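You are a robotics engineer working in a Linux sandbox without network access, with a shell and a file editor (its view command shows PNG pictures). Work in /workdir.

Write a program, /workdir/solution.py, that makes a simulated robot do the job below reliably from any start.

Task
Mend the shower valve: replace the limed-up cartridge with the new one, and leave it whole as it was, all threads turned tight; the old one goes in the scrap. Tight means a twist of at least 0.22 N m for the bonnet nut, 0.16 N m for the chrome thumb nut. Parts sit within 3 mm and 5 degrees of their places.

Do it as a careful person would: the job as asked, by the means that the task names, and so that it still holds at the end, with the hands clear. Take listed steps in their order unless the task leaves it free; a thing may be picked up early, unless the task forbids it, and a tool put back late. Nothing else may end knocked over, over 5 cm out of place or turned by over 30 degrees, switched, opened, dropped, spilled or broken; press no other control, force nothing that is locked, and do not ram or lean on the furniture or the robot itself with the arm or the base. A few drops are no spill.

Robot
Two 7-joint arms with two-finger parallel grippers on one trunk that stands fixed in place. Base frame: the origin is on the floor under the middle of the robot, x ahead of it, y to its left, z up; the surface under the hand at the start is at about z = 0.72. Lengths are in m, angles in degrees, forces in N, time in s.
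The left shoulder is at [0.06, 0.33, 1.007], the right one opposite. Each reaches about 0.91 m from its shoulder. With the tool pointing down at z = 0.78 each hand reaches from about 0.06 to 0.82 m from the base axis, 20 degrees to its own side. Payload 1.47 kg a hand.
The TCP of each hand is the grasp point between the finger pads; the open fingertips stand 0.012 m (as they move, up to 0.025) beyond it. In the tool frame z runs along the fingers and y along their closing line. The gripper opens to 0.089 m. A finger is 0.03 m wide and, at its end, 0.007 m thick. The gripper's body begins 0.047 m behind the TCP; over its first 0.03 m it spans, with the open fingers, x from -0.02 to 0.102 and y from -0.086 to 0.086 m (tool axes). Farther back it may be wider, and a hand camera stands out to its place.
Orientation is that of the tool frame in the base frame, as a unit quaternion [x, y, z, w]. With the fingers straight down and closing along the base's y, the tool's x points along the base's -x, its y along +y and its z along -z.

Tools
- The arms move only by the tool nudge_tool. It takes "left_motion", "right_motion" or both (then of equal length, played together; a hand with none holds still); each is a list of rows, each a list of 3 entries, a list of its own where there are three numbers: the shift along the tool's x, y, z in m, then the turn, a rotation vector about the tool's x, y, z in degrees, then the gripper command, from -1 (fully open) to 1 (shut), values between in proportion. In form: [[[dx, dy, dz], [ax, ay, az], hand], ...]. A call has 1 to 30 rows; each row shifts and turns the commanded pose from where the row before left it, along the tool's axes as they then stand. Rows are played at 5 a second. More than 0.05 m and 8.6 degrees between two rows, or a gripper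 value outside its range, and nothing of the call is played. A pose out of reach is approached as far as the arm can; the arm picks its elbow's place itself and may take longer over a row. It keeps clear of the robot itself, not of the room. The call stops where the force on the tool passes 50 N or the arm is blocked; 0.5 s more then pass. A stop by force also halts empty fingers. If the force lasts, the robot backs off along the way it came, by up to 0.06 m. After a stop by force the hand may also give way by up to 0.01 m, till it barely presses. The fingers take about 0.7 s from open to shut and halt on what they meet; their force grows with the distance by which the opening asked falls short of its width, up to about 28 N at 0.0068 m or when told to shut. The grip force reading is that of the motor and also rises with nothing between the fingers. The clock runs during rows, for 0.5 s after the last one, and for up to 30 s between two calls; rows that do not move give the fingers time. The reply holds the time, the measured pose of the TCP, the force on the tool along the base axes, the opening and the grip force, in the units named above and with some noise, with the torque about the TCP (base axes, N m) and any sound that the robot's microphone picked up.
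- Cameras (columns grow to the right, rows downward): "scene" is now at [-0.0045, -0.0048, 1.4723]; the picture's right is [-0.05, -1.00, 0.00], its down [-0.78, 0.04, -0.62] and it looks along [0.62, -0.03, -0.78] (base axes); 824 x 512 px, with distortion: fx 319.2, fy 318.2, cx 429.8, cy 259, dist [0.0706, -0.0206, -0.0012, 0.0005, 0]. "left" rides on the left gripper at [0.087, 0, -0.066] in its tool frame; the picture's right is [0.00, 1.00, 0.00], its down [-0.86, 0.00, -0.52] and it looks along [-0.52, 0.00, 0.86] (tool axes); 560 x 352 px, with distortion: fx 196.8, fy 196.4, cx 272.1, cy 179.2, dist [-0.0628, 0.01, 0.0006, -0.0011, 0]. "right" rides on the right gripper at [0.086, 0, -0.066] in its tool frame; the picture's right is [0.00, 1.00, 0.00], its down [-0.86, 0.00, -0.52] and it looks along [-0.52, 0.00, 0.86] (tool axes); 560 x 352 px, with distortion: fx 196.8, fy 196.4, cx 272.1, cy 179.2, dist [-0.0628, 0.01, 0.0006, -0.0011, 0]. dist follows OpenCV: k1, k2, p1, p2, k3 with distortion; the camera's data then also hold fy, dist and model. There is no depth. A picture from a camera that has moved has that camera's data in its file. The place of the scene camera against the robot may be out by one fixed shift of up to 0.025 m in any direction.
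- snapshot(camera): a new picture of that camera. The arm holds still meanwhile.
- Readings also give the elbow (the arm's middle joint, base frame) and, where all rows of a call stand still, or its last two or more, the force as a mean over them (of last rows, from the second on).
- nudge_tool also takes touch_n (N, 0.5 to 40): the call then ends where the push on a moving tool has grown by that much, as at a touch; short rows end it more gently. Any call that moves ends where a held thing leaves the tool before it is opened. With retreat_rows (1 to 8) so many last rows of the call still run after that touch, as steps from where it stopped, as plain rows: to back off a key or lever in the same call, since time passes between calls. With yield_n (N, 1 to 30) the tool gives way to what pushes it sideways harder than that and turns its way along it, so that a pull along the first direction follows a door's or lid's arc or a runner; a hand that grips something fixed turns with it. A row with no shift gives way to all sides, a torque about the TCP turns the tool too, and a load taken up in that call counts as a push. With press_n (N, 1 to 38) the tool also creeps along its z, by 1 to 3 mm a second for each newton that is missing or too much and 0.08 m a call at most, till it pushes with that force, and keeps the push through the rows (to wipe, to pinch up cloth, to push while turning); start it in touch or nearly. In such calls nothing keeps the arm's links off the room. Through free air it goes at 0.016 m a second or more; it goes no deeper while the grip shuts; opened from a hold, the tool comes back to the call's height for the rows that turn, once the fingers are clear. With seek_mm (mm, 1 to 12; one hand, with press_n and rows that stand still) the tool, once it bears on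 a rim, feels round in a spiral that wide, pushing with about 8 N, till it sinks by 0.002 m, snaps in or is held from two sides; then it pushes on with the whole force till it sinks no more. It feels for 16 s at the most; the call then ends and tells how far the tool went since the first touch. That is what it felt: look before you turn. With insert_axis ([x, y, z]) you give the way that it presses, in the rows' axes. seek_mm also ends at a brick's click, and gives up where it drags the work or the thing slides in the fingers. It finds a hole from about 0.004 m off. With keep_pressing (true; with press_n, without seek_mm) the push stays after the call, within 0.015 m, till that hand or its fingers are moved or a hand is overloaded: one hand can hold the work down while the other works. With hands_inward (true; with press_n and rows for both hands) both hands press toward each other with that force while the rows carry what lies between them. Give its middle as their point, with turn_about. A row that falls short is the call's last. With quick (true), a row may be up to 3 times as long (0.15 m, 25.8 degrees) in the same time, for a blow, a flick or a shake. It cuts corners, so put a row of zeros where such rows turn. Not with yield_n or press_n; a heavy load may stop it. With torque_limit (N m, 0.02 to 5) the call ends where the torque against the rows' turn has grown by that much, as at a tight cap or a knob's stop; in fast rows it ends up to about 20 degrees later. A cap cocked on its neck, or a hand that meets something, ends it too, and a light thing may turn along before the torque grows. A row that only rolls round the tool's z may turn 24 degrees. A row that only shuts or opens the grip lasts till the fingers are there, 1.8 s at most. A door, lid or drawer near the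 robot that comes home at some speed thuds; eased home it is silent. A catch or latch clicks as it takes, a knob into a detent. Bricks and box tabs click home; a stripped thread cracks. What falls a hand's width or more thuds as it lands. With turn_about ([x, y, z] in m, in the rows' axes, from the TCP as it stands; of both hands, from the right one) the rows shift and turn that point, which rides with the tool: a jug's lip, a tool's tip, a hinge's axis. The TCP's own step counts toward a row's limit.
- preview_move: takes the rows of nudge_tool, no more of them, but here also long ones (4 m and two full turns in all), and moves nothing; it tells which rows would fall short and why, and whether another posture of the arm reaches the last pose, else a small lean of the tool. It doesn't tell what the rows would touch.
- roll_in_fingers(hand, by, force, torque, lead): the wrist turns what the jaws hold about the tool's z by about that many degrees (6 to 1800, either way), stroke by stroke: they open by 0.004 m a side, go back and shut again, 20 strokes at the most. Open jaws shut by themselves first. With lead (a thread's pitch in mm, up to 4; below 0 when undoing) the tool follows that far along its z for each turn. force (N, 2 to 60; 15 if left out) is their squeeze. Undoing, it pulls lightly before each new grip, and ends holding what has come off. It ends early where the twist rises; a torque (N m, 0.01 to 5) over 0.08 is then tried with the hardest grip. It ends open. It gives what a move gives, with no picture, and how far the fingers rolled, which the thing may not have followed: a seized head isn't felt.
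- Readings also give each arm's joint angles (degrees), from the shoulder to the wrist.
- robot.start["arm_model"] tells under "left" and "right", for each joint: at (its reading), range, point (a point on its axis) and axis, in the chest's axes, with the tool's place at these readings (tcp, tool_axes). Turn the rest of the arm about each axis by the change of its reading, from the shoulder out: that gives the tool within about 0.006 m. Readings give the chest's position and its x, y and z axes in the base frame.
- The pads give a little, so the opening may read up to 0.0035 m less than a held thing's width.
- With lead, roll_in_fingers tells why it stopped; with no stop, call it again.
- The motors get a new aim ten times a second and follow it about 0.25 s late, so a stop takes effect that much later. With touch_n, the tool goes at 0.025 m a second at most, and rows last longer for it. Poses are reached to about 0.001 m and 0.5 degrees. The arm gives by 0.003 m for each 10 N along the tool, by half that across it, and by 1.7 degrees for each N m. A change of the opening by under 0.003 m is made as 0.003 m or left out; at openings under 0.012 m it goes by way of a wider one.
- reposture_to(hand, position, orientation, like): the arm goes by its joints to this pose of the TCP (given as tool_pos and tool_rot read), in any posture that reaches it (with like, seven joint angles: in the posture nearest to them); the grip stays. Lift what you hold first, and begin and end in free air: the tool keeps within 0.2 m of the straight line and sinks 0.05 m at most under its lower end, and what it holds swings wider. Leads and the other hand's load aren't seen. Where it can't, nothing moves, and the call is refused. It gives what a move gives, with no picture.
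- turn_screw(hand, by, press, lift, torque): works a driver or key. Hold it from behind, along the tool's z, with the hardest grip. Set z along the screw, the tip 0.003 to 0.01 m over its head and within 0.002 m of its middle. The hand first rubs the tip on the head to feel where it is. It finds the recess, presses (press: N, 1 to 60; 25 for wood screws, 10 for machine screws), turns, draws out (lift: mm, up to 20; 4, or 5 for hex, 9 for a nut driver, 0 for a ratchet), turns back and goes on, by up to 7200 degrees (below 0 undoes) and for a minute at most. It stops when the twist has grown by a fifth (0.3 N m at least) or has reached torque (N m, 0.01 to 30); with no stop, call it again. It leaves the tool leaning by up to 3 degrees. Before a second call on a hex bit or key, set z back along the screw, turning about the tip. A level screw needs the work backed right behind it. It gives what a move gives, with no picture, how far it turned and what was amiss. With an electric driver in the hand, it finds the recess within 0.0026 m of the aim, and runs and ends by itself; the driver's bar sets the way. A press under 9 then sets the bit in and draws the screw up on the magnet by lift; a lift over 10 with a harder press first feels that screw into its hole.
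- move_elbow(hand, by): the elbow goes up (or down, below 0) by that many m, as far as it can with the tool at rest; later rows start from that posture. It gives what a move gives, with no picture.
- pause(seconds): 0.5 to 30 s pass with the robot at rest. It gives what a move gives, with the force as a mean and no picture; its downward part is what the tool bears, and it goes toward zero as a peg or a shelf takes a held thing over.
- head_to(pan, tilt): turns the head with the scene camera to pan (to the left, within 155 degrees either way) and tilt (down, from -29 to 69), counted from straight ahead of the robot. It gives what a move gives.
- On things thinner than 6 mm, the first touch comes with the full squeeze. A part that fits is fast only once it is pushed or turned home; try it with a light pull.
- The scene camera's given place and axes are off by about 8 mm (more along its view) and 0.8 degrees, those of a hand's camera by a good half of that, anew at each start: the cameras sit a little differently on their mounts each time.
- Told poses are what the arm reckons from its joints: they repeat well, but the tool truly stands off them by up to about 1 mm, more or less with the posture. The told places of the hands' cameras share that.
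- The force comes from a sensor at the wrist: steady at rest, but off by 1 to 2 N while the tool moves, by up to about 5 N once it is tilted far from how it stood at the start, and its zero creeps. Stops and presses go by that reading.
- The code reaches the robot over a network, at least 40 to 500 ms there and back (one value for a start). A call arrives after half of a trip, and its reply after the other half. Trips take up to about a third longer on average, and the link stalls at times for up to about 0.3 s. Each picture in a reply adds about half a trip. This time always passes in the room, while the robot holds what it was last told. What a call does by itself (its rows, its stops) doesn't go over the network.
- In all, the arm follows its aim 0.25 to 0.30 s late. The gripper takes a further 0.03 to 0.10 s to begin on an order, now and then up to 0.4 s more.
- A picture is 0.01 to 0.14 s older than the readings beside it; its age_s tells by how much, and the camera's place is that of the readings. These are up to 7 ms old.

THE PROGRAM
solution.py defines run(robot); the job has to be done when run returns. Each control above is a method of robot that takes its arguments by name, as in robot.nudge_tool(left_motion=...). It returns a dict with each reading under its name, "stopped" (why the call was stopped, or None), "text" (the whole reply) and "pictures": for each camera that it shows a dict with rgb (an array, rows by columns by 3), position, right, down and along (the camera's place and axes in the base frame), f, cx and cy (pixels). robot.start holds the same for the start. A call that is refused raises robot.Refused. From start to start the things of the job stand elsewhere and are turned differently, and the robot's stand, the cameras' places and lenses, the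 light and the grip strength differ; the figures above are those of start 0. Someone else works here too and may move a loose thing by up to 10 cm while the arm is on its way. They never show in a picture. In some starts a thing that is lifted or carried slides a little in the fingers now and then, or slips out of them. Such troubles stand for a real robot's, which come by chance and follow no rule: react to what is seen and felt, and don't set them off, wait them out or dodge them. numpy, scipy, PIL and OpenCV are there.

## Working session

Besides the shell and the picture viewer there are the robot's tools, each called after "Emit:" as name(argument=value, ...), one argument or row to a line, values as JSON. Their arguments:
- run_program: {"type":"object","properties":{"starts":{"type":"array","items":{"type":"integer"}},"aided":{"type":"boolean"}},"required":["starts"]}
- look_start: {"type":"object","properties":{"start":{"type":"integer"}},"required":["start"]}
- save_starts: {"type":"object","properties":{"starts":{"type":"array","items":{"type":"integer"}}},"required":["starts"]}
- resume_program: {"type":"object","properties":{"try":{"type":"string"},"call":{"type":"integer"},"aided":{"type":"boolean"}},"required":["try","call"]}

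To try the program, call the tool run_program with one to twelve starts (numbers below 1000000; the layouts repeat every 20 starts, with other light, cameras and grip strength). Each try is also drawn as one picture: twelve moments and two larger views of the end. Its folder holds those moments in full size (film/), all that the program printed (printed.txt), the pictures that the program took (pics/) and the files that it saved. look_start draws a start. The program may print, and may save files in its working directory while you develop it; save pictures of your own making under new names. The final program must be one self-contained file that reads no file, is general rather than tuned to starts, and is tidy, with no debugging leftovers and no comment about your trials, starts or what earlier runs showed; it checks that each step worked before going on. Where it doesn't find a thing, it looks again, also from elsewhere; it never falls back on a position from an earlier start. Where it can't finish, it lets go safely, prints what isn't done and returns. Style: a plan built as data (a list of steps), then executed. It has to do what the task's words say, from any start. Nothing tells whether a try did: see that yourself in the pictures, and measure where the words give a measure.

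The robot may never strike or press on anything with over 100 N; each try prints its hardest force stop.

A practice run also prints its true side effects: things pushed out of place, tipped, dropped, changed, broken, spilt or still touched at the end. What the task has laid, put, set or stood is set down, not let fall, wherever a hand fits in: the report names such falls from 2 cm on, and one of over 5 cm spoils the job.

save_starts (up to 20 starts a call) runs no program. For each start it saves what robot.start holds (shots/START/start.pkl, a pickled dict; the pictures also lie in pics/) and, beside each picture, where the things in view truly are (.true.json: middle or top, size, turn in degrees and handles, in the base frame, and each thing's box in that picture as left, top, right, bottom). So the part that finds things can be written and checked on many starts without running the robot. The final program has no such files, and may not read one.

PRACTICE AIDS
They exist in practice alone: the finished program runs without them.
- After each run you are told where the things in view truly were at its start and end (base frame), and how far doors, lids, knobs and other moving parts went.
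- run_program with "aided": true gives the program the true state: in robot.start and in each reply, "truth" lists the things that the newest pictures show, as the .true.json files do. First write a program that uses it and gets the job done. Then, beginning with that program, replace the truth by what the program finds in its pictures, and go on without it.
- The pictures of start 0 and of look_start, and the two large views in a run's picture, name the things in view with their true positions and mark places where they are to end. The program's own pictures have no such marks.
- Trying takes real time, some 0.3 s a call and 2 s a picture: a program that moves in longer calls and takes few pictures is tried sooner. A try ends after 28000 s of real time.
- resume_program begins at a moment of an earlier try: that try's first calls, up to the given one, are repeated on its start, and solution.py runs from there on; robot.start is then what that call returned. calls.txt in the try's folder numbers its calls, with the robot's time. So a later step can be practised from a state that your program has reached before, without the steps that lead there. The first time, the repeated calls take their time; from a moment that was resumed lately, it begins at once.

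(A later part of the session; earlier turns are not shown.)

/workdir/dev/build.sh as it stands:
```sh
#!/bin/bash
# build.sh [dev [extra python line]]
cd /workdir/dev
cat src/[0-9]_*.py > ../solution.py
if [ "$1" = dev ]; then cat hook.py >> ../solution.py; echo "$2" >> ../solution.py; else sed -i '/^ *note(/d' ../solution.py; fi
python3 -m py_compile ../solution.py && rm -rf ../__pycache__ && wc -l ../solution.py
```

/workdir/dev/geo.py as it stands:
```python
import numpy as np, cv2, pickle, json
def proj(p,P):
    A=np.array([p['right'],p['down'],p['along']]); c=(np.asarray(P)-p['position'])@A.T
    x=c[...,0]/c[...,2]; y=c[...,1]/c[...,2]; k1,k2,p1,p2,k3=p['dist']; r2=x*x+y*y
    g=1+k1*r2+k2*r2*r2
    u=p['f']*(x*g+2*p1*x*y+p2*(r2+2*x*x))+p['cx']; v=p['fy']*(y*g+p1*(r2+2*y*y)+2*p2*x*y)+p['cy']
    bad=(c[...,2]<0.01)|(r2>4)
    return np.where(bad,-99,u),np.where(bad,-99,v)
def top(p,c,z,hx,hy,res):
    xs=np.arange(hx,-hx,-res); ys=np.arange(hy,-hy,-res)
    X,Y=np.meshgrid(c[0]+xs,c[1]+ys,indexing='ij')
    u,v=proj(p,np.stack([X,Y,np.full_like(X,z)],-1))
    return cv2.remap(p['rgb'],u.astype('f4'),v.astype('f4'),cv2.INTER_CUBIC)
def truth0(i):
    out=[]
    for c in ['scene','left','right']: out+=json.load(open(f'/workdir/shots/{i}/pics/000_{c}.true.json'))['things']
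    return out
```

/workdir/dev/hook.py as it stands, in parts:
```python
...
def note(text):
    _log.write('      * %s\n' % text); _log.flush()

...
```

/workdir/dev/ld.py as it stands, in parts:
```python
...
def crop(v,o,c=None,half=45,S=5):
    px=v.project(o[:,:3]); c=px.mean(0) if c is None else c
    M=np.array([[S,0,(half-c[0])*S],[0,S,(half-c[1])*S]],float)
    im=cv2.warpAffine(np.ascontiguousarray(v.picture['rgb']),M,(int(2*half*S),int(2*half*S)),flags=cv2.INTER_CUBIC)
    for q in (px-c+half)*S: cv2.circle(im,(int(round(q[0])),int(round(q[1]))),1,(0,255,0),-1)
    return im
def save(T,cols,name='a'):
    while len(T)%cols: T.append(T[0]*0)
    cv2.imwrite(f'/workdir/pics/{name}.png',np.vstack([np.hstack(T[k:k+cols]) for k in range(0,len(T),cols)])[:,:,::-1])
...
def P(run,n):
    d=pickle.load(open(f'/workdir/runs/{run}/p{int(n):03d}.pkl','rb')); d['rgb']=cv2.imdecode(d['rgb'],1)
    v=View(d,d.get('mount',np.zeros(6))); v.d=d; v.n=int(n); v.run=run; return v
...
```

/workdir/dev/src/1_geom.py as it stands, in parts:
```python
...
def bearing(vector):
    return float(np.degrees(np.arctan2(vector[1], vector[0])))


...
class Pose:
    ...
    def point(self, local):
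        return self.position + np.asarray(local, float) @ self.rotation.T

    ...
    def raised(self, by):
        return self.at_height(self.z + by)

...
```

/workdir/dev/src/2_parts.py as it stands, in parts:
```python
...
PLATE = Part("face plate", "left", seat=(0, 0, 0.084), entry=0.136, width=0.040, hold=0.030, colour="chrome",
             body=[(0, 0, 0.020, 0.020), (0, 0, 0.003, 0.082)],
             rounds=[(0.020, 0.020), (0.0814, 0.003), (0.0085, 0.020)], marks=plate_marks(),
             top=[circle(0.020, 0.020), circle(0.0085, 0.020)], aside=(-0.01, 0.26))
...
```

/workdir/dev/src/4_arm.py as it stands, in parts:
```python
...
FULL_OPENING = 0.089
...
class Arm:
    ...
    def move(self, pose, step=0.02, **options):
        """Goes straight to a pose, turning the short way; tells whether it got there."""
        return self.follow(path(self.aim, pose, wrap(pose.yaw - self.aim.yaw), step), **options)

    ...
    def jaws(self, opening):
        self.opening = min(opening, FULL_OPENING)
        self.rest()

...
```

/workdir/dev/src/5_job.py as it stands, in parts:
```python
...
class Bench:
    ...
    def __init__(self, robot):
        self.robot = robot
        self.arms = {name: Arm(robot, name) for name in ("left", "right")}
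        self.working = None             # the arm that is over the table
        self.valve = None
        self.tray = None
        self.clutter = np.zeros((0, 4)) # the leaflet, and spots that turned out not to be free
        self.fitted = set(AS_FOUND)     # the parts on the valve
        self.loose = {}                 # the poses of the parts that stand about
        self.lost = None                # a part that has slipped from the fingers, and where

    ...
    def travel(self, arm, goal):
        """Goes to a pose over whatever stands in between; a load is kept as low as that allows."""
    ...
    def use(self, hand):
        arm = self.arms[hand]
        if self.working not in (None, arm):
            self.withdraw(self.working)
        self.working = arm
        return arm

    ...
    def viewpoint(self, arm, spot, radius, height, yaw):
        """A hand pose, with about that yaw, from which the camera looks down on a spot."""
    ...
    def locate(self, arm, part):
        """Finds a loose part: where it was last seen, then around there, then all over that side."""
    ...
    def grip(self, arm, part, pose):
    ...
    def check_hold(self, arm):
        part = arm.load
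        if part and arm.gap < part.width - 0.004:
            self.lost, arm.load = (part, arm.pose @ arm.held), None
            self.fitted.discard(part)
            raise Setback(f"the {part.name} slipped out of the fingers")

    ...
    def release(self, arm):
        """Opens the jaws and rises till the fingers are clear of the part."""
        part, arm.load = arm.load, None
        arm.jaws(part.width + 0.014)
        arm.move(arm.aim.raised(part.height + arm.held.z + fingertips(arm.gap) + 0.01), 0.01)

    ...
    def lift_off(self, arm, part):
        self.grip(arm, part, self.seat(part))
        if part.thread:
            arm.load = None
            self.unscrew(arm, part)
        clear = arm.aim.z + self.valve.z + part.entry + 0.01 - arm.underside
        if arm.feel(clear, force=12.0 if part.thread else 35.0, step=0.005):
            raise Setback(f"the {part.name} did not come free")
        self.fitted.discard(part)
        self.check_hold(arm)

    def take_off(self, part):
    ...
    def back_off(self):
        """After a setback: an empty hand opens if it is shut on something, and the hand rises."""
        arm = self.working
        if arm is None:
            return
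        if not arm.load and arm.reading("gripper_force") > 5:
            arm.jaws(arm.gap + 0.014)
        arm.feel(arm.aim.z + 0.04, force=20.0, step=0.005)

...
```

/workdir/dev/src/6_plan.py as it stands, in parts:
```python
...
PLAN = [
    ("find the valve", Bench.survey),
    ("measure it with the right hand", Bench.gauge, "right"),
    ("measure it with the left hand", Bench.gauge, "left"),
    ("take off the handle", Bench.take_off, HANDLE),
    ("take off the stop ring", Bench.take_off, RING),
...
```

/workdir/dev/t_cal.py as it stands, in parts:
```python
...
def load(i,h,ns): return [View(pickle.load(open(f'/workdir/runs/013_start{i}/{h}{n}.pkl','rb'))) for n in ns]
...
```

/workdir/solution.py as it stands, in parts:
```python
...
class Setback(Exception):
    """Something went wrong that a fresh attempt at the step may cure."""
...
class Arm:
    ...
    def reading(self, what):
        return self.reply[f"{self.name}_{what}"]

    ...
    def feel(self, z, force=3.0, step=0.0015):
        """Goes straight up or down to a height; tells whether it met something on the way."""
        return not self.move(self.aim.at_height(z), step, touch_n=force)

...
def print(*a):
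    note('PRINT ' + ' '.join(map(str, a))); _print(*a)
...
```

```bash
cd /workdir/dev; python3 - <<'E'
import re
p='src/5_job.py'; s=open(p).read()
s=s.replace('''        if arm.feel(clear, force=12.0 if part.thread else 35.0, step=0.005):
            raise Setback(f"the {part.name} did not come free")
        self.fitted.discard(part)
        self.check_hold(arm)
''','''        caught = arm.feel(clear, force=12.0 if part.thread else 35.0, step=0.005)
        self.check_hold(arm)
        if caught:
            self.release(arm)
            raise Setback(f"the {part.name} did not come free")
        self.fitted.discard(part)
''')
s=s.replace('''        if not arm.load and arm.reading("gripper_force") > 5:
''','''        if not arm.load and arm.opening == 0:
''')
s=s.replace('''        self.clutter = np.zeros((0, 4)) # the leaflet, and spots that turned out not to be free
''','''        self.clutter = np.zeros((0, 4))     # the leaflet, and spots that turned out not to be free
''')
open(p,'w').write(s)
E
./build.sh; grep -n "note(" ../solution.py | head
```

```text
1198 ../solution.py
```

Emit:
run_program(
  starts=[100],
)

```text
start 100: the program ran to its end; ended at 1615 s after 381 calls; force stops 0; side effects: none; picture: runs/020_start100/film.png
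truly, at the start (base frame, m): new cartridge middle [0.526, -0.301, 0.77], turned -111.0 degrees; face plate middle [0.525, -0.05, 0.814], turned -90.0 degrees; stop ring middle [0.525, -0.05, 0.83], turned -90.0 degrees; shower handle middle [0.505, -0.05, 0.85], turned -90.0 degrees; chrome thumb nut middle [0.525, 0.01, 0.814], turned -90.0 degrees; chrome thumb nut middle [0.525, -0.11, 0.814], turned -90.0 degrees; scrap top [0.685, 0.31, 0.724], turned -90.0 degrees; scrap tray middle [0.685, 0.31, 0.735], turned -90.0 degrees
truly, at the end (base frame, m): face plate middle [0.525, -0.05, 0.814], turned -90.0 degrees; shower handle middle [0.505, -0.051, 0.85], turned -90.0 degrees; chrome thumb nut middle [0.525, 0.01, 0.814], turned -11.0 degrees; chrome thumb nut middle [0.525, -0.11, 0.814], turned -12.0 degrees; limed-up cartridge middle [0.687, 0.306, 0.774], turned 60.0 degrees; scrap top [0.685, 0.31, 0.724], turned -90.0 degrees
screw on the left thumb nut: the fingers did not close on the left thumb nut
The valve is mended.
```

```bash
cd /workdir/dev; cp ../solution.py ../dev/fallback_1.py; cat > t_f1.py <<'E'
from ld import *
T=[]
for run in ['018_start32','018_start34','018_start35','018_start36','018_start38','019_start33']:
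    ns=[int(l.split()[0]) for l in open(f'/workdir/runs/{run}/trace.txt') if ' snap ' in l]
    print(run,[(l.split()[0],l.split()[2],l.split()[3][-20:]) for l in open(f'/workdir/runs/{run}/trace.txt') if ' snap ' in l][-8:])
    v=P(run,ns[-1]); T.append(cv2.resize(v.picture['rgb'],(824,512)))
save(T,2)
E
python3 t_f1.py; cat ../shots/1/pics/*scene.true.json | head -c 2500
```

```text
018_start32 [('14', 'right', 'main>_run_code>gauge'), ('21', 'left', 'main>_run_code>gauge'), ('23', 'left', 'main>_run_code>gauge'), ('25', 'left', 'main>_run_code>gauge'), ('27', 'left', 'main>_run_code>gauge'), ('29', 'left', 'main>_run_code>gauge'), ('142', 'right', '_l>locate>look_for'), ('155', 'scene', '_main>_run_code>_end')]
018_start34 [('14', 'right', 'main>_run_code>gauge'), ('21', 'left', 'main>_run_code>gauge'), ('23', 'left', 'main>_run_code>gauge'), ('25', 'left', 'main>_run_code>gauge'), ('27', 'left', 'main>_run_code>gauge'), ('29', 'left', 'main>_run_code>gauge'), ('141', 'right', '_l>locate>look_for'), ('152', 'scene', '_main>_run_code>_end')]
018_start35 [('12', 'right', 'main>_run_code>gauge'), ('14', 'right', 'main>_run_code>gauge'), ('21', 'left', 'main>_run_code>gauge'), ('23', 'left', 'main>_run_code>gauge'), ('25', 'left', 'main>_run_code>gauge'), ('27', 'left', 'main>_run_code>gauge'), ('29', 'left', 'main>_run_code>gauge'), ('141', 'scene', 'un_code>_giveup>_end')]
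018_start36 [('14', 'right', 'main>_run_code>gauge'), ('21', 'left', 'main>_run_code>gauge'), ('23', 'left', 'main>_run_code>gauge'), ('25', 'left', 'main>_run_code>gauge'), ('27', 'left', 'main>_run_code>gauge'), ('29', 'left', 'main>_run_code>gauge'), ('139', 'right', '_l>locate>look_for'), ('151', 'scene', '_main>_run_code>_end')]
018_start38 [('14', 'right', 'main>_run_code>gauge'), ('21', 'left', 'main>_run_code>gauge'), ('23', 'left', 'main>_run_code>gauge'), ('25', 'left', 'main>_run_code>gauge'), ('27', 'left', 'main>_run_code>gauge'), ('29', 'left', 'main>_run_code>gauge'), ('141', 'right', '_l>locate>look_for'), ('153', 'scene', '_main>_run_code>_end')]
019_start33 [('215', 'left', 't>insert>check_slide'), ('231', 'right', '_l>locate>look_for'), ('239', 'right', 't>insert>check_slide'), ('278', 'left', '_l>locate>look_for'), ('290', 'left', 'in>_run_code>recover'), ('292', 'left', 'in>_run_code>recover'), ('294', 'left', 'in>_run_code>recover'), ('296', 'left', 'in>_run_code>recover')]
{"time_s": 0.0, "things": [{"name": "new cartridge", "centre": [0.62, -0.126, 0.77], "size": [0.035, 0.039, 0.1], "yaw": 96.0, "tilt": 0, "foot_top_z": [0.72, 0.82], "box": [479, 228, 493, 257]}, {"name": "face plate", "centre": [0.575, 0.05, 0.814], "size": [0.163, 0.164, 0.02], "yaw": -90.0, "tilt": 0, "foot_top_z": [0.804, 0.824], "box": [396, 221, 456, 265]}, {"name": "stop ring", "centre": [0.575, 0.05, 0.83], "size": [0.032, 0.032, 0.011], "yaw": -90.0, "tilt": 0, "foot_top_z": [0.824, 0.835]}, {"name": "shower handle", "centre": [0.555, 0.05, 0.85], "size": [0.044, 0.084, 0.03], "yaw": -90.0, "tilt": 0, "foot_top_z": [0.835, 0.865], "box": [418, 221, 435, 247]}, {"name": "chrome thumb nut", "centre": [0.575, 0.11, 0.814], "size": [0.024, 0.024, 0.014], "yaw": -90.0, "tilt":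 0, "foot_top_z": [0.807, 0.821], "box": [399, 233, 409, 242]}, {"name": "chrome thumb nut", "centre": [0.575, -0.01, 0.814], "size": [0.024, 0.024, 0.014], "yaw": -90.0, "tilt": 0, "foot_top_z": [0.807, 0.821], "box": [443, 235, 453, 244]}, {"name": "scrap", "top": [0.735, 0.41, 0.724], "size": [0.14, 0.1], "yaw": -90.0}]}
```

View /workdir/pics/a.png

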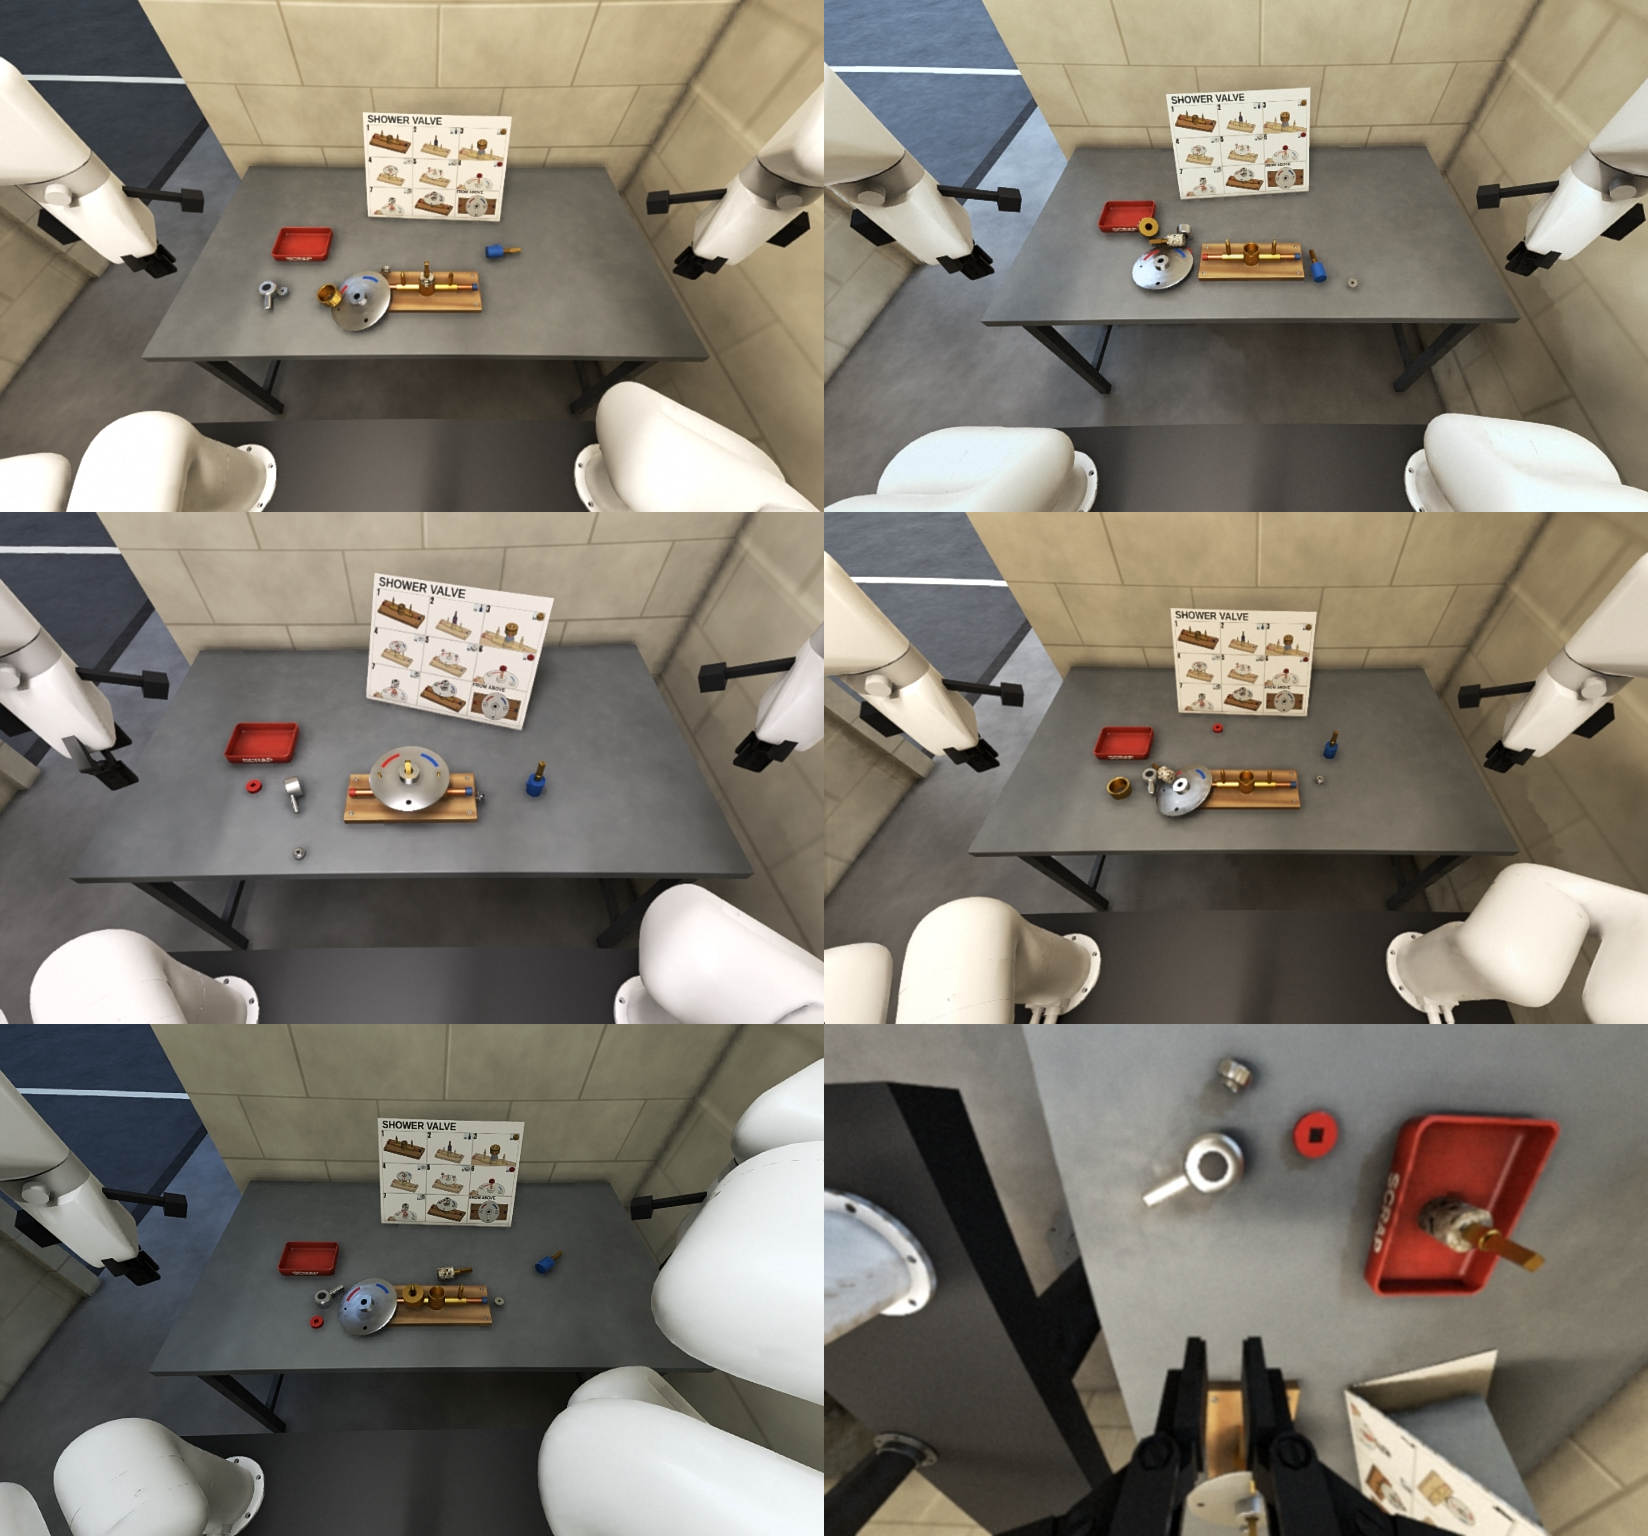

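```bash
cd /workdir/dev; python3 - <<'E'
import pickle,numpy as np
s=pickle.load(open('../shots/1/start.pkl','rb'))
import pprint; pprint.pprint(s['arm_model'],width=200)
print(s['left_joint angles'],s['left_tool_pos'],s['left_tool_rot'])
E
cat t_j7.py | head -60; grep -n -i "preview" -r ../runs/*/printed.txt | head -5
```

```text
{'left': {'at': [83.1, -36.03, -50.37, 126.5, -27.5, 79.61, -135.85],
          'axis': [[0.0, 0.0, -1.0], [0.9928, 0.1201, 0.0], [0.0706, -0.5839, -0.8088], [0.5585, 0.6949, -0.453], [-0.7064, 0.6847, 0.1794], [0.6962, 0.7179, 0.0014], [-0.0017, -0.0003, 1.0]],
          'point': [[0.06, 0.33, 0.0], [0.06, 0.33, 0.0], [0.0393, 0.5011, 0.237], [0.0827, 0.479, 0.2567], [0.3583, 0.2616, 0.2629], [0.3583, 0.2616, 0.2629], [0.4131, 0.2087, 0.166]],
          'range': [[-175.0, 175.0], [-116.0, 118.0], [-175.0, 175.0], [-3.0, 181.0], [-175.0, 175.0], [-95.0, 178.0], [-175.0, 175.0]],
          'slides': [False, False, False, False, False, False, False],
          'tcp': [0.4133, 0.2088, 0.0162],
          'tool_axes': [[-1.0, -0.0005, -0.0017], [-0.0005, 1.0, 0.0003], [0.0017, 0.0003, -1.0]]},
 'right': {'at': [43.09, -13.9, -4.79, 115.49, -1.17, 78.37, -141.31],
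           'axis': [[0.0, 0.0, 1.0], [-0.6832, 0.7303, 0.0], [-0.1754, -0.1641, 0.9707], [-0.6215, 0.7831, 0.0201], [0.7647, 0.6121, -0.2017], [-0.6249, 0.7807, 0.0001], [-0.0001, 0.0, -1.0]],
           'point': [[0.06, -0.33, 0.0], [0.06, -0.33, 0.0], [0.0086, -0.3781, 0.2844], [0.0487, -0.3466, 0.297], [0.3238, -0.1284, 0.3038], [0.3238, -0.1284, 0.3038], [0.3831, -0.0809, 0.2068]],
           'range': [[-175.0, 175.0], [-116.0, 118.0], [-175.0, 175.0], [-3.0, 181.0], [-175.0, 175.0], [-95.0, 178.0], [-175.0, 175.0]],
           'slides': [False, False, False, False, False, False, False],
           'tcp': [0.3831, -0.0809, 0.057],
           'tool_axes': [[-1.0, 0.0004, 0.0001], [0.0004, 1.0, 0.0], [-0.0001, 0.0, -1.0]]}}
[83.1, -36.0, -50.4, 126.5, -27.5, 79.6, -135.9] [0.4136, 0.2086, 1.0231] [0.0, 1.0, 0.0, 0.001]
import pickle,glob,numpy as np
from scipy.spatial.transform import Rotation as Rot
s=pickle.load(open('/workdir/shots/0/start.pkl','rb'))
for h in('left','right'): print(h,[j['range'] for j in (s['arm_model'][h]['joints'] if 'joints' in s['arm_model'][h] else [])], list(s['arm_model'][h])[:10])
D=np.diag([-1.,1,-1])
for h,sd in(('left',1),('right',-1)):
    X=[]
    for f in glob.glob('/workdir/runs/0*/*.pkl'):
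        d=pickle.load(open(f,'rb'))
        if 'readings' not in d: continue
        r=d['readings']
        if h+'_tool_pos' not in r: continue
        p=np.array(r[h+'_tool_pos']);R=Rot.from_quat(r[h+'_tool_rot']).as_matrix()@D
        if R[2,2]<0.99: continue
        yaw=np.degrees(np.arctan2(R[1,0],R[0,0]))*sd; j7=r[h+'_joint angles'][6]
        b=np.degrees(np.arctan2(sd*p[1]-0.33,p[0]-0.06)); rr=np.hypot(sd*p[1]-0.33,p[0]-0.06)
        X.append((b,rr,p[2],(j7-yaw+150+180)%360-180-150))
    X=np.unique(np.round(X,2),axis=0)
    A=np.c_[np.ones(len(X)),X[:,0],X[:,1]-0.55,X[:,2]-0.9]; c=np.linalg.lstsq(A,X[:,3],rcond=None)[0]
    print(h,len(X),c.round(2),np.percentile(X[:,3]-A@c,[0,5,50,95,100]).round(1),X[:,0].min(),X[:,0].max(),X[:,3].min(),X[:,3].max())
```

```bash
cd /workdir/dev; cat > t_f2.py <<'E'
from ld import *
T=[]
for n in (290,292,294,296):
    v=P('019_start33',n)
    for t in v.d['truth']:
        if 'thumb' in t['name'] and t['tilt']: 
            print(t); T.append(crop(v,np.array([t['centre']]),half=22,S=9))
save(T,4)
E
python3 t_f2.py
```

```text
{'name': 'chrome thumb nut', 'centre': [0.402, 0.456, 0.733], 'size': [0.024, 0.024, 0.014], 'yaw': -27.0, 'tilt': 90, 'foot_top_z': [0.719, 0.746]}
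{'name': 'chrome thumb nut', 'centre': [0.402, 0.456, 0.733], 'size': [0.024, 0.024, 0.014], 'yaw': -27.0, 'tilt': 90, 'foot_top_z': [0.719, 0.746]}
{'name': 'chrome thumb nut', 'centre': [0.402, 0.456, 0.733], 'size': [0.024, 0.024, 0.014], 'yaw': -27.0, 'tilt': 90, 'foot_top_z': [0.719, 0.746]}
{'name': 'chrome thumb nut', 'centre': [0.402, 0.456, 0.733], 'size': [0.024, 0.024, 0.014], 'yaw': -27.0, 'tilt': 90, 'foot_top_z': [0.719, 0.746]}
```

View /workdir/pics/a.png

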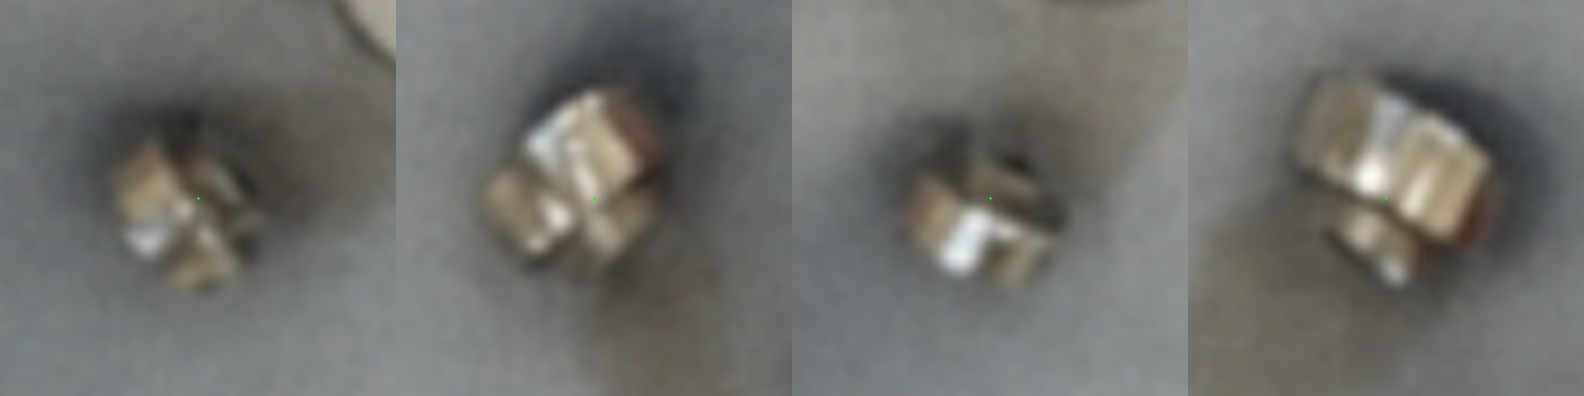

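```bash
cd /workdir/dev; cat > x_tip.py <<'E'
_TN={'handle':'shower handle','left thumb nut':'chrome thumb nut','right thumb nut':'chrome thumb nut','old cartridge':'limed-up cartridge'}
_SP={'handle':(-0.03,0.48),'stop ring':(0.05,0.50),'left thumb nut':(-0.04,0.38),'right thumb nut':(-0.03,-0.42),'face plate':(-0.01,0.185),'bonnet nut':(0.02,0.36),'old cartridge':(0.16,0.18),'new cartridge':(0.0,-0.28)}
def _tip(self,part):
    arm=self.use(part.hand); rng=np.random.default_rng(int(abs(self.robot.start['left_tool_pos'][0]*1e4))+self.robot.n)
    if part in self.fitted: self.lift_off(arm,part)
    elif not arm.load: self.grip(arm,part,self.locate(arm,part))
    spot=self.valve.point([*_SP[part.name],0])
    pitch=0 if part is PLATE else rng.uniform(60,100)
    yaw=bearing(spot-arm.shoulder)+arm.side*90
    z=0.07 if part is PLATE else 0.11
    self.travel(arm,Pose(spot+(0,0,0.2),yaw))
    arm.move(arm.aim@Pose(rotation=Rot.from_euler('y',pitch,True).as_matrix()))
    note('JOINTS pitch %.0f %s'%(pitch,arm.reading('joint angles')))
    arm.feel(spot[2]+z,4,0.005)
    note('JOINTS pitch %.0f %s elbow %s'%(pitch,arm.reading('joint angles'),arm.reading('elbow')))
    arm.load=None; arm.jaws(FULL_OPENING)
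    arm.move(arm.aim.raised(0.1)); arm.move(Pose(arm.aim.position,yaw))
    T=[]
    for y in (90,180,270):
        self.travel(arm,self.viewpoint(arm,spot,0.08,0.19,y*arm.side))
        r=self.robot.snapshot(camera=arm.name); T+=[t for t in r['truth'] if t['name']==_TN.get(part.name,part.name)]
    if not T: return
    t=min(T,key=lambda t:np.linalg.norm(np.array(t['centre'])-spot)); c=np.array(t['centre']); note('FELL %s'%t)
    if c[2]<0.7: return
    self.clutter=np.vstack([self.clutter,[c[0],c[1],t['foot_top_z'][1],max(t['size'])/2]])
    for y in (90,180,270):
        self.travel(arm,self.viewpoint(arm,np.array([c[0],c[1],spot[2]]),part.radius,max(0.09,2.2*part.radius),y*arm.side))
        self.robot.snapshot(camera=arm.name)
PLAN[3:]=[(w,_tip,p) for w,_,p in PLAN[3:11]]
E
./build.sh dev "$(cat x_tip.py)"
```

```text
1310 ../solution.py
```

Emit:
run_program(
  starts=[0,1,2,3,4,5],
  aided=true,
)

```text
start 0: the program ran to its end; ended at 957 s after 230 calls; force stops 0; side effects: valve worn was dropped, not set down; picture: runs/021_start0/film.png
truly, at the start (base frame, m): new cartridge middle [0.526, -0.301, 0.77], turned -111.0 degrees; face plate middle [0.525, -0.05, 0.814], turned -90.0 degrees; shower handle middle [0.505, -0.05, 0.85], turned -90.0 degrees; chrome thumb nut middle [0.525, 0.01, 0.814], turned -90.0 degrees; chrome thumb nut middle [0.525, -0.11, 0.814], turned -90.0 degrees; scrap top [0.685, 0.31, 0.724], turned -90.0 degrees
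truly, at the end (base frame, m): 
The valve is mended.

start 1: the program ran to its end; ended at 1031 s after 236 calls; force stops 0; side effects: none; picture: runs/021_start1/film.png
truly, at the start (base frame, m): new cartridge middle [0.62, -0.126, 0.77], turned 96.0 degrees; face plate middle [0.575, 0.05, 0.814], turned -90.0 degrees; stop ring middle [0.575, 0.05, 0.83], turned -90.0 degrees; shower handle middle [0.555, 0.05, 0.85], turned -90.0 degrees; chrome thumb nut middle [0.575, 0.11, 0.814], turned -90.0 degrees; chrome thumb nut middle [0.575, -0.01, 0.814], turned -90.0 degrees; scrap top [0.735, 0.41, 0.724], turned -90.0 degrees
truly, at the end (base frame, m): 
The valve is mended.

start 2: the program ran to its end; ended at 1098 s after 311 calls; force stops 0; side effects: none; picture: runs/021_start2/film.png
truly, at the start (base frame, m): new cartridge middle [0.513, -0.296, 0.77], turned 123.0 degrees; face plate middle [0.575, -0.1, 0.814], turned -90.0 degrees; stop ring middle [0.575, -0.1, 0.83], turned -90.0 degrees; shower handle middle [0.555, -0.1, 0.85], turned -90.0 degrees; chrome thumb nut middle [0.575, -0.04, 0.814], turned -90.0 degrees; chrome thumb nut middle [0.575, -0.16, 0.814], turned -90.0 degrees; scrap top [0.735, 0.26, 0.724], turned -90.0 degrees
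truly, at the end (base frame, m): new cartridge middle [0.593, -0.303, 0.736], turned 98.0 degrees; face plate middle [0.566, 0.085, 0.754], turned -117.0 degrees; stop ring middle [0.623, 0.423, 0.725], turned 97.0 degrees; shower handle middle [0.573, 0.48, 0.735], turned -11.0 degrees; bonnet nut middle [0.557, 0.306, 0.735], turned 81.0 degrees; chrome thumb nut middle [0.542, 0.367, 0.727], turned -132.0 degrees; chrome thumb nut middle [0.574, -0.456, 0.727], turned 40.0 degrees; limed-up cartridge middle [0.703, 0.044, 0.77], turned -109.0 degrees; scrap top [0.735, 0.26, 0.724], turned -90.0 degrees
undo the left thumb nut: the left thumb nut slipped out of the fingers
undo the left thumb nut: the fingers did not close on the left thumb nut
undo the left thumb nut: the fingers did not close on the left thumb nut
take off the face plate: the face plate slipped out of the fingers
fit the new cartridge: the new cartridge slipped out of the fingers
Stopped: the new cartridge was not found upright after it slipped. Not done: fit the new cartridge.

start 3: the program ran to its end; ended at 1033 s after 291 calls; force stops 0; side effects: none; picture: runs/021_start3/film.png
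truly, at the start (base frame, m): new cartridge middle [0.738, -0.179, 0.77], turned -118.0 degrees; face plate middle [0.575, -0.05, 0.814], turned -90.0 degrees; shower handle middle [0.555, -0.05, 0.85], turned -90.0 degrees; chrome thumb nut middle [0.575, 0.01, 0.814], turned -90.0 degrees; chrome thumb nut middle [0.575, -0.11, 0.814], turned -90.0 degrees; scrap top [0.735, 0.31, 0.724], turned -90.0 degrees
truly, at the end (base frame, m): new cartridge middle [0.574, -0.326, 0.738], turned -69.0 degrees; face plate middle [0.588, 0.156, 0.751], turned -115.0 degrees; stop ring middle [0.648, 0.375, 0.725], turned 82.0 degrees; shower handle middle [0.656, 0.293, 0.735], turned 173.0 degrees; bonnet nut middle [0.586, 0.38, 0.735], turned -14.0 degrees; chrome thumb nut middle [0.534, 0.205, 0.727], turned -80.0 degrees; chrome thumb nut middle [0.579, -0.362, 0.727], turned -158.0 degrees; limed-up cartridge middle [0.721, 0.095, 0.77], turned -106.0 degrees; scrap top [0.742, 0.308, 0.724], turned -92.0 degrees; shower valve leaflet middle [0.928, -0.045, 0.853], turned -76.0 degrees
undo the left thumb nut: the left thumb nut slipped out of the fingers
undo the left thumb nut: the left thumb nut slipped out of the fingers
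The valve is mended.

start 4: the program ran to its end; ended at 1213 s after 267 calls; force stops 0; side effects: valve bonnet on the floor; picture: runs/021_start4/film.png
truly, at the start (base frame, m): new cartridge middle [0.465, -0.406, 0.77], turned 159.0 degrees; face plate middle [0.375, 0.0, 0.814], turned -90.0 degrees; stop ring middle [0.375, 0.0, 0.83], turned -90.0 degrees; shower handle middle [0.355, 0.0, 0.85], turned -90.0 degrees; chrome thumb nut middle [0.375, 0.06, 0.814], turned -90.0 degrees; chrome thumb nut middle [0.375, -0.06, 0.814], turned -90.0 degrees; scrap top [0.535, 0.36, 0.724], turned -90.0 degrees; scrap tray middle [0.535, 0.36, 0.735], turned -90.0 degrees; shower valve leaflet middle [0.743, -0.035, 0.853], turned -91.0 degrees
truly, at the end (base frame, m): new cartridge middle [0.357, -0.278, 0.736], turned 6.0 degrees; face plate middle [0.364, 0.187, 0.753], turned -116.0 degrees; stop ring middle [0.459, 0.404, 0.725], turned 127.0 degrees; shower handle middle [0.417, 0.4, 0.735], turned 84.0 degrees; chrome thumb nut middle [0.354, 0.28, 0.727], turned -80.0 degrees; chrome thumb nut middle [0.387, -0.303, 0.727], turned -105.0 degrees; limed-up cartridge middle [0.525, 0.169, 0.737], turned 164.0 degrees; scrap top [0.535, 0.36, 0.724], turned -90.0 degrees; scrap tray middle [0.535, 0.36, 0.735], turned -90.0 degrees; shower valve leaflet middle [0.743, -0.035, 0.853], turned -91.0 degrees
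The valve is mended.

start 5: the program ran to its end; ended at 982 s after 224 calls; force stops 0; side effects: valve worn was dropped, not set down; picture: runs/021_start5/film.png
truly, at the start (base frame, m): new cartridge middle [0.408, -0.257, 0.77], turned -103.0 degrees; face plate middle [0.475, -0.05, 0.814], turned -90.0 degrees; stop ring middle [0.475, -0.05, 0.83], turned -90.0 degrees; shower handle middle [0.455, -0.05, 0.85], turned -90.0 degrees; chrome thumb nut middle [0.475, 0.01, 0.814], turned -90.0 degrees; chrome thumb nut middle [0.475, -0.11, 0.814], turned -90.0 degrees; scrap top [0.635, 0.31, 0.724], turned -90.0 degrees; scrap tray middle [0.635, 0.31, 0.735], turned -90.0 degrees; shower valve leaflet middle [0.736, -0.121, 0.853], turned -87.0 degrees
truly, at the end (base frame, m): 
The valve is mended.
```

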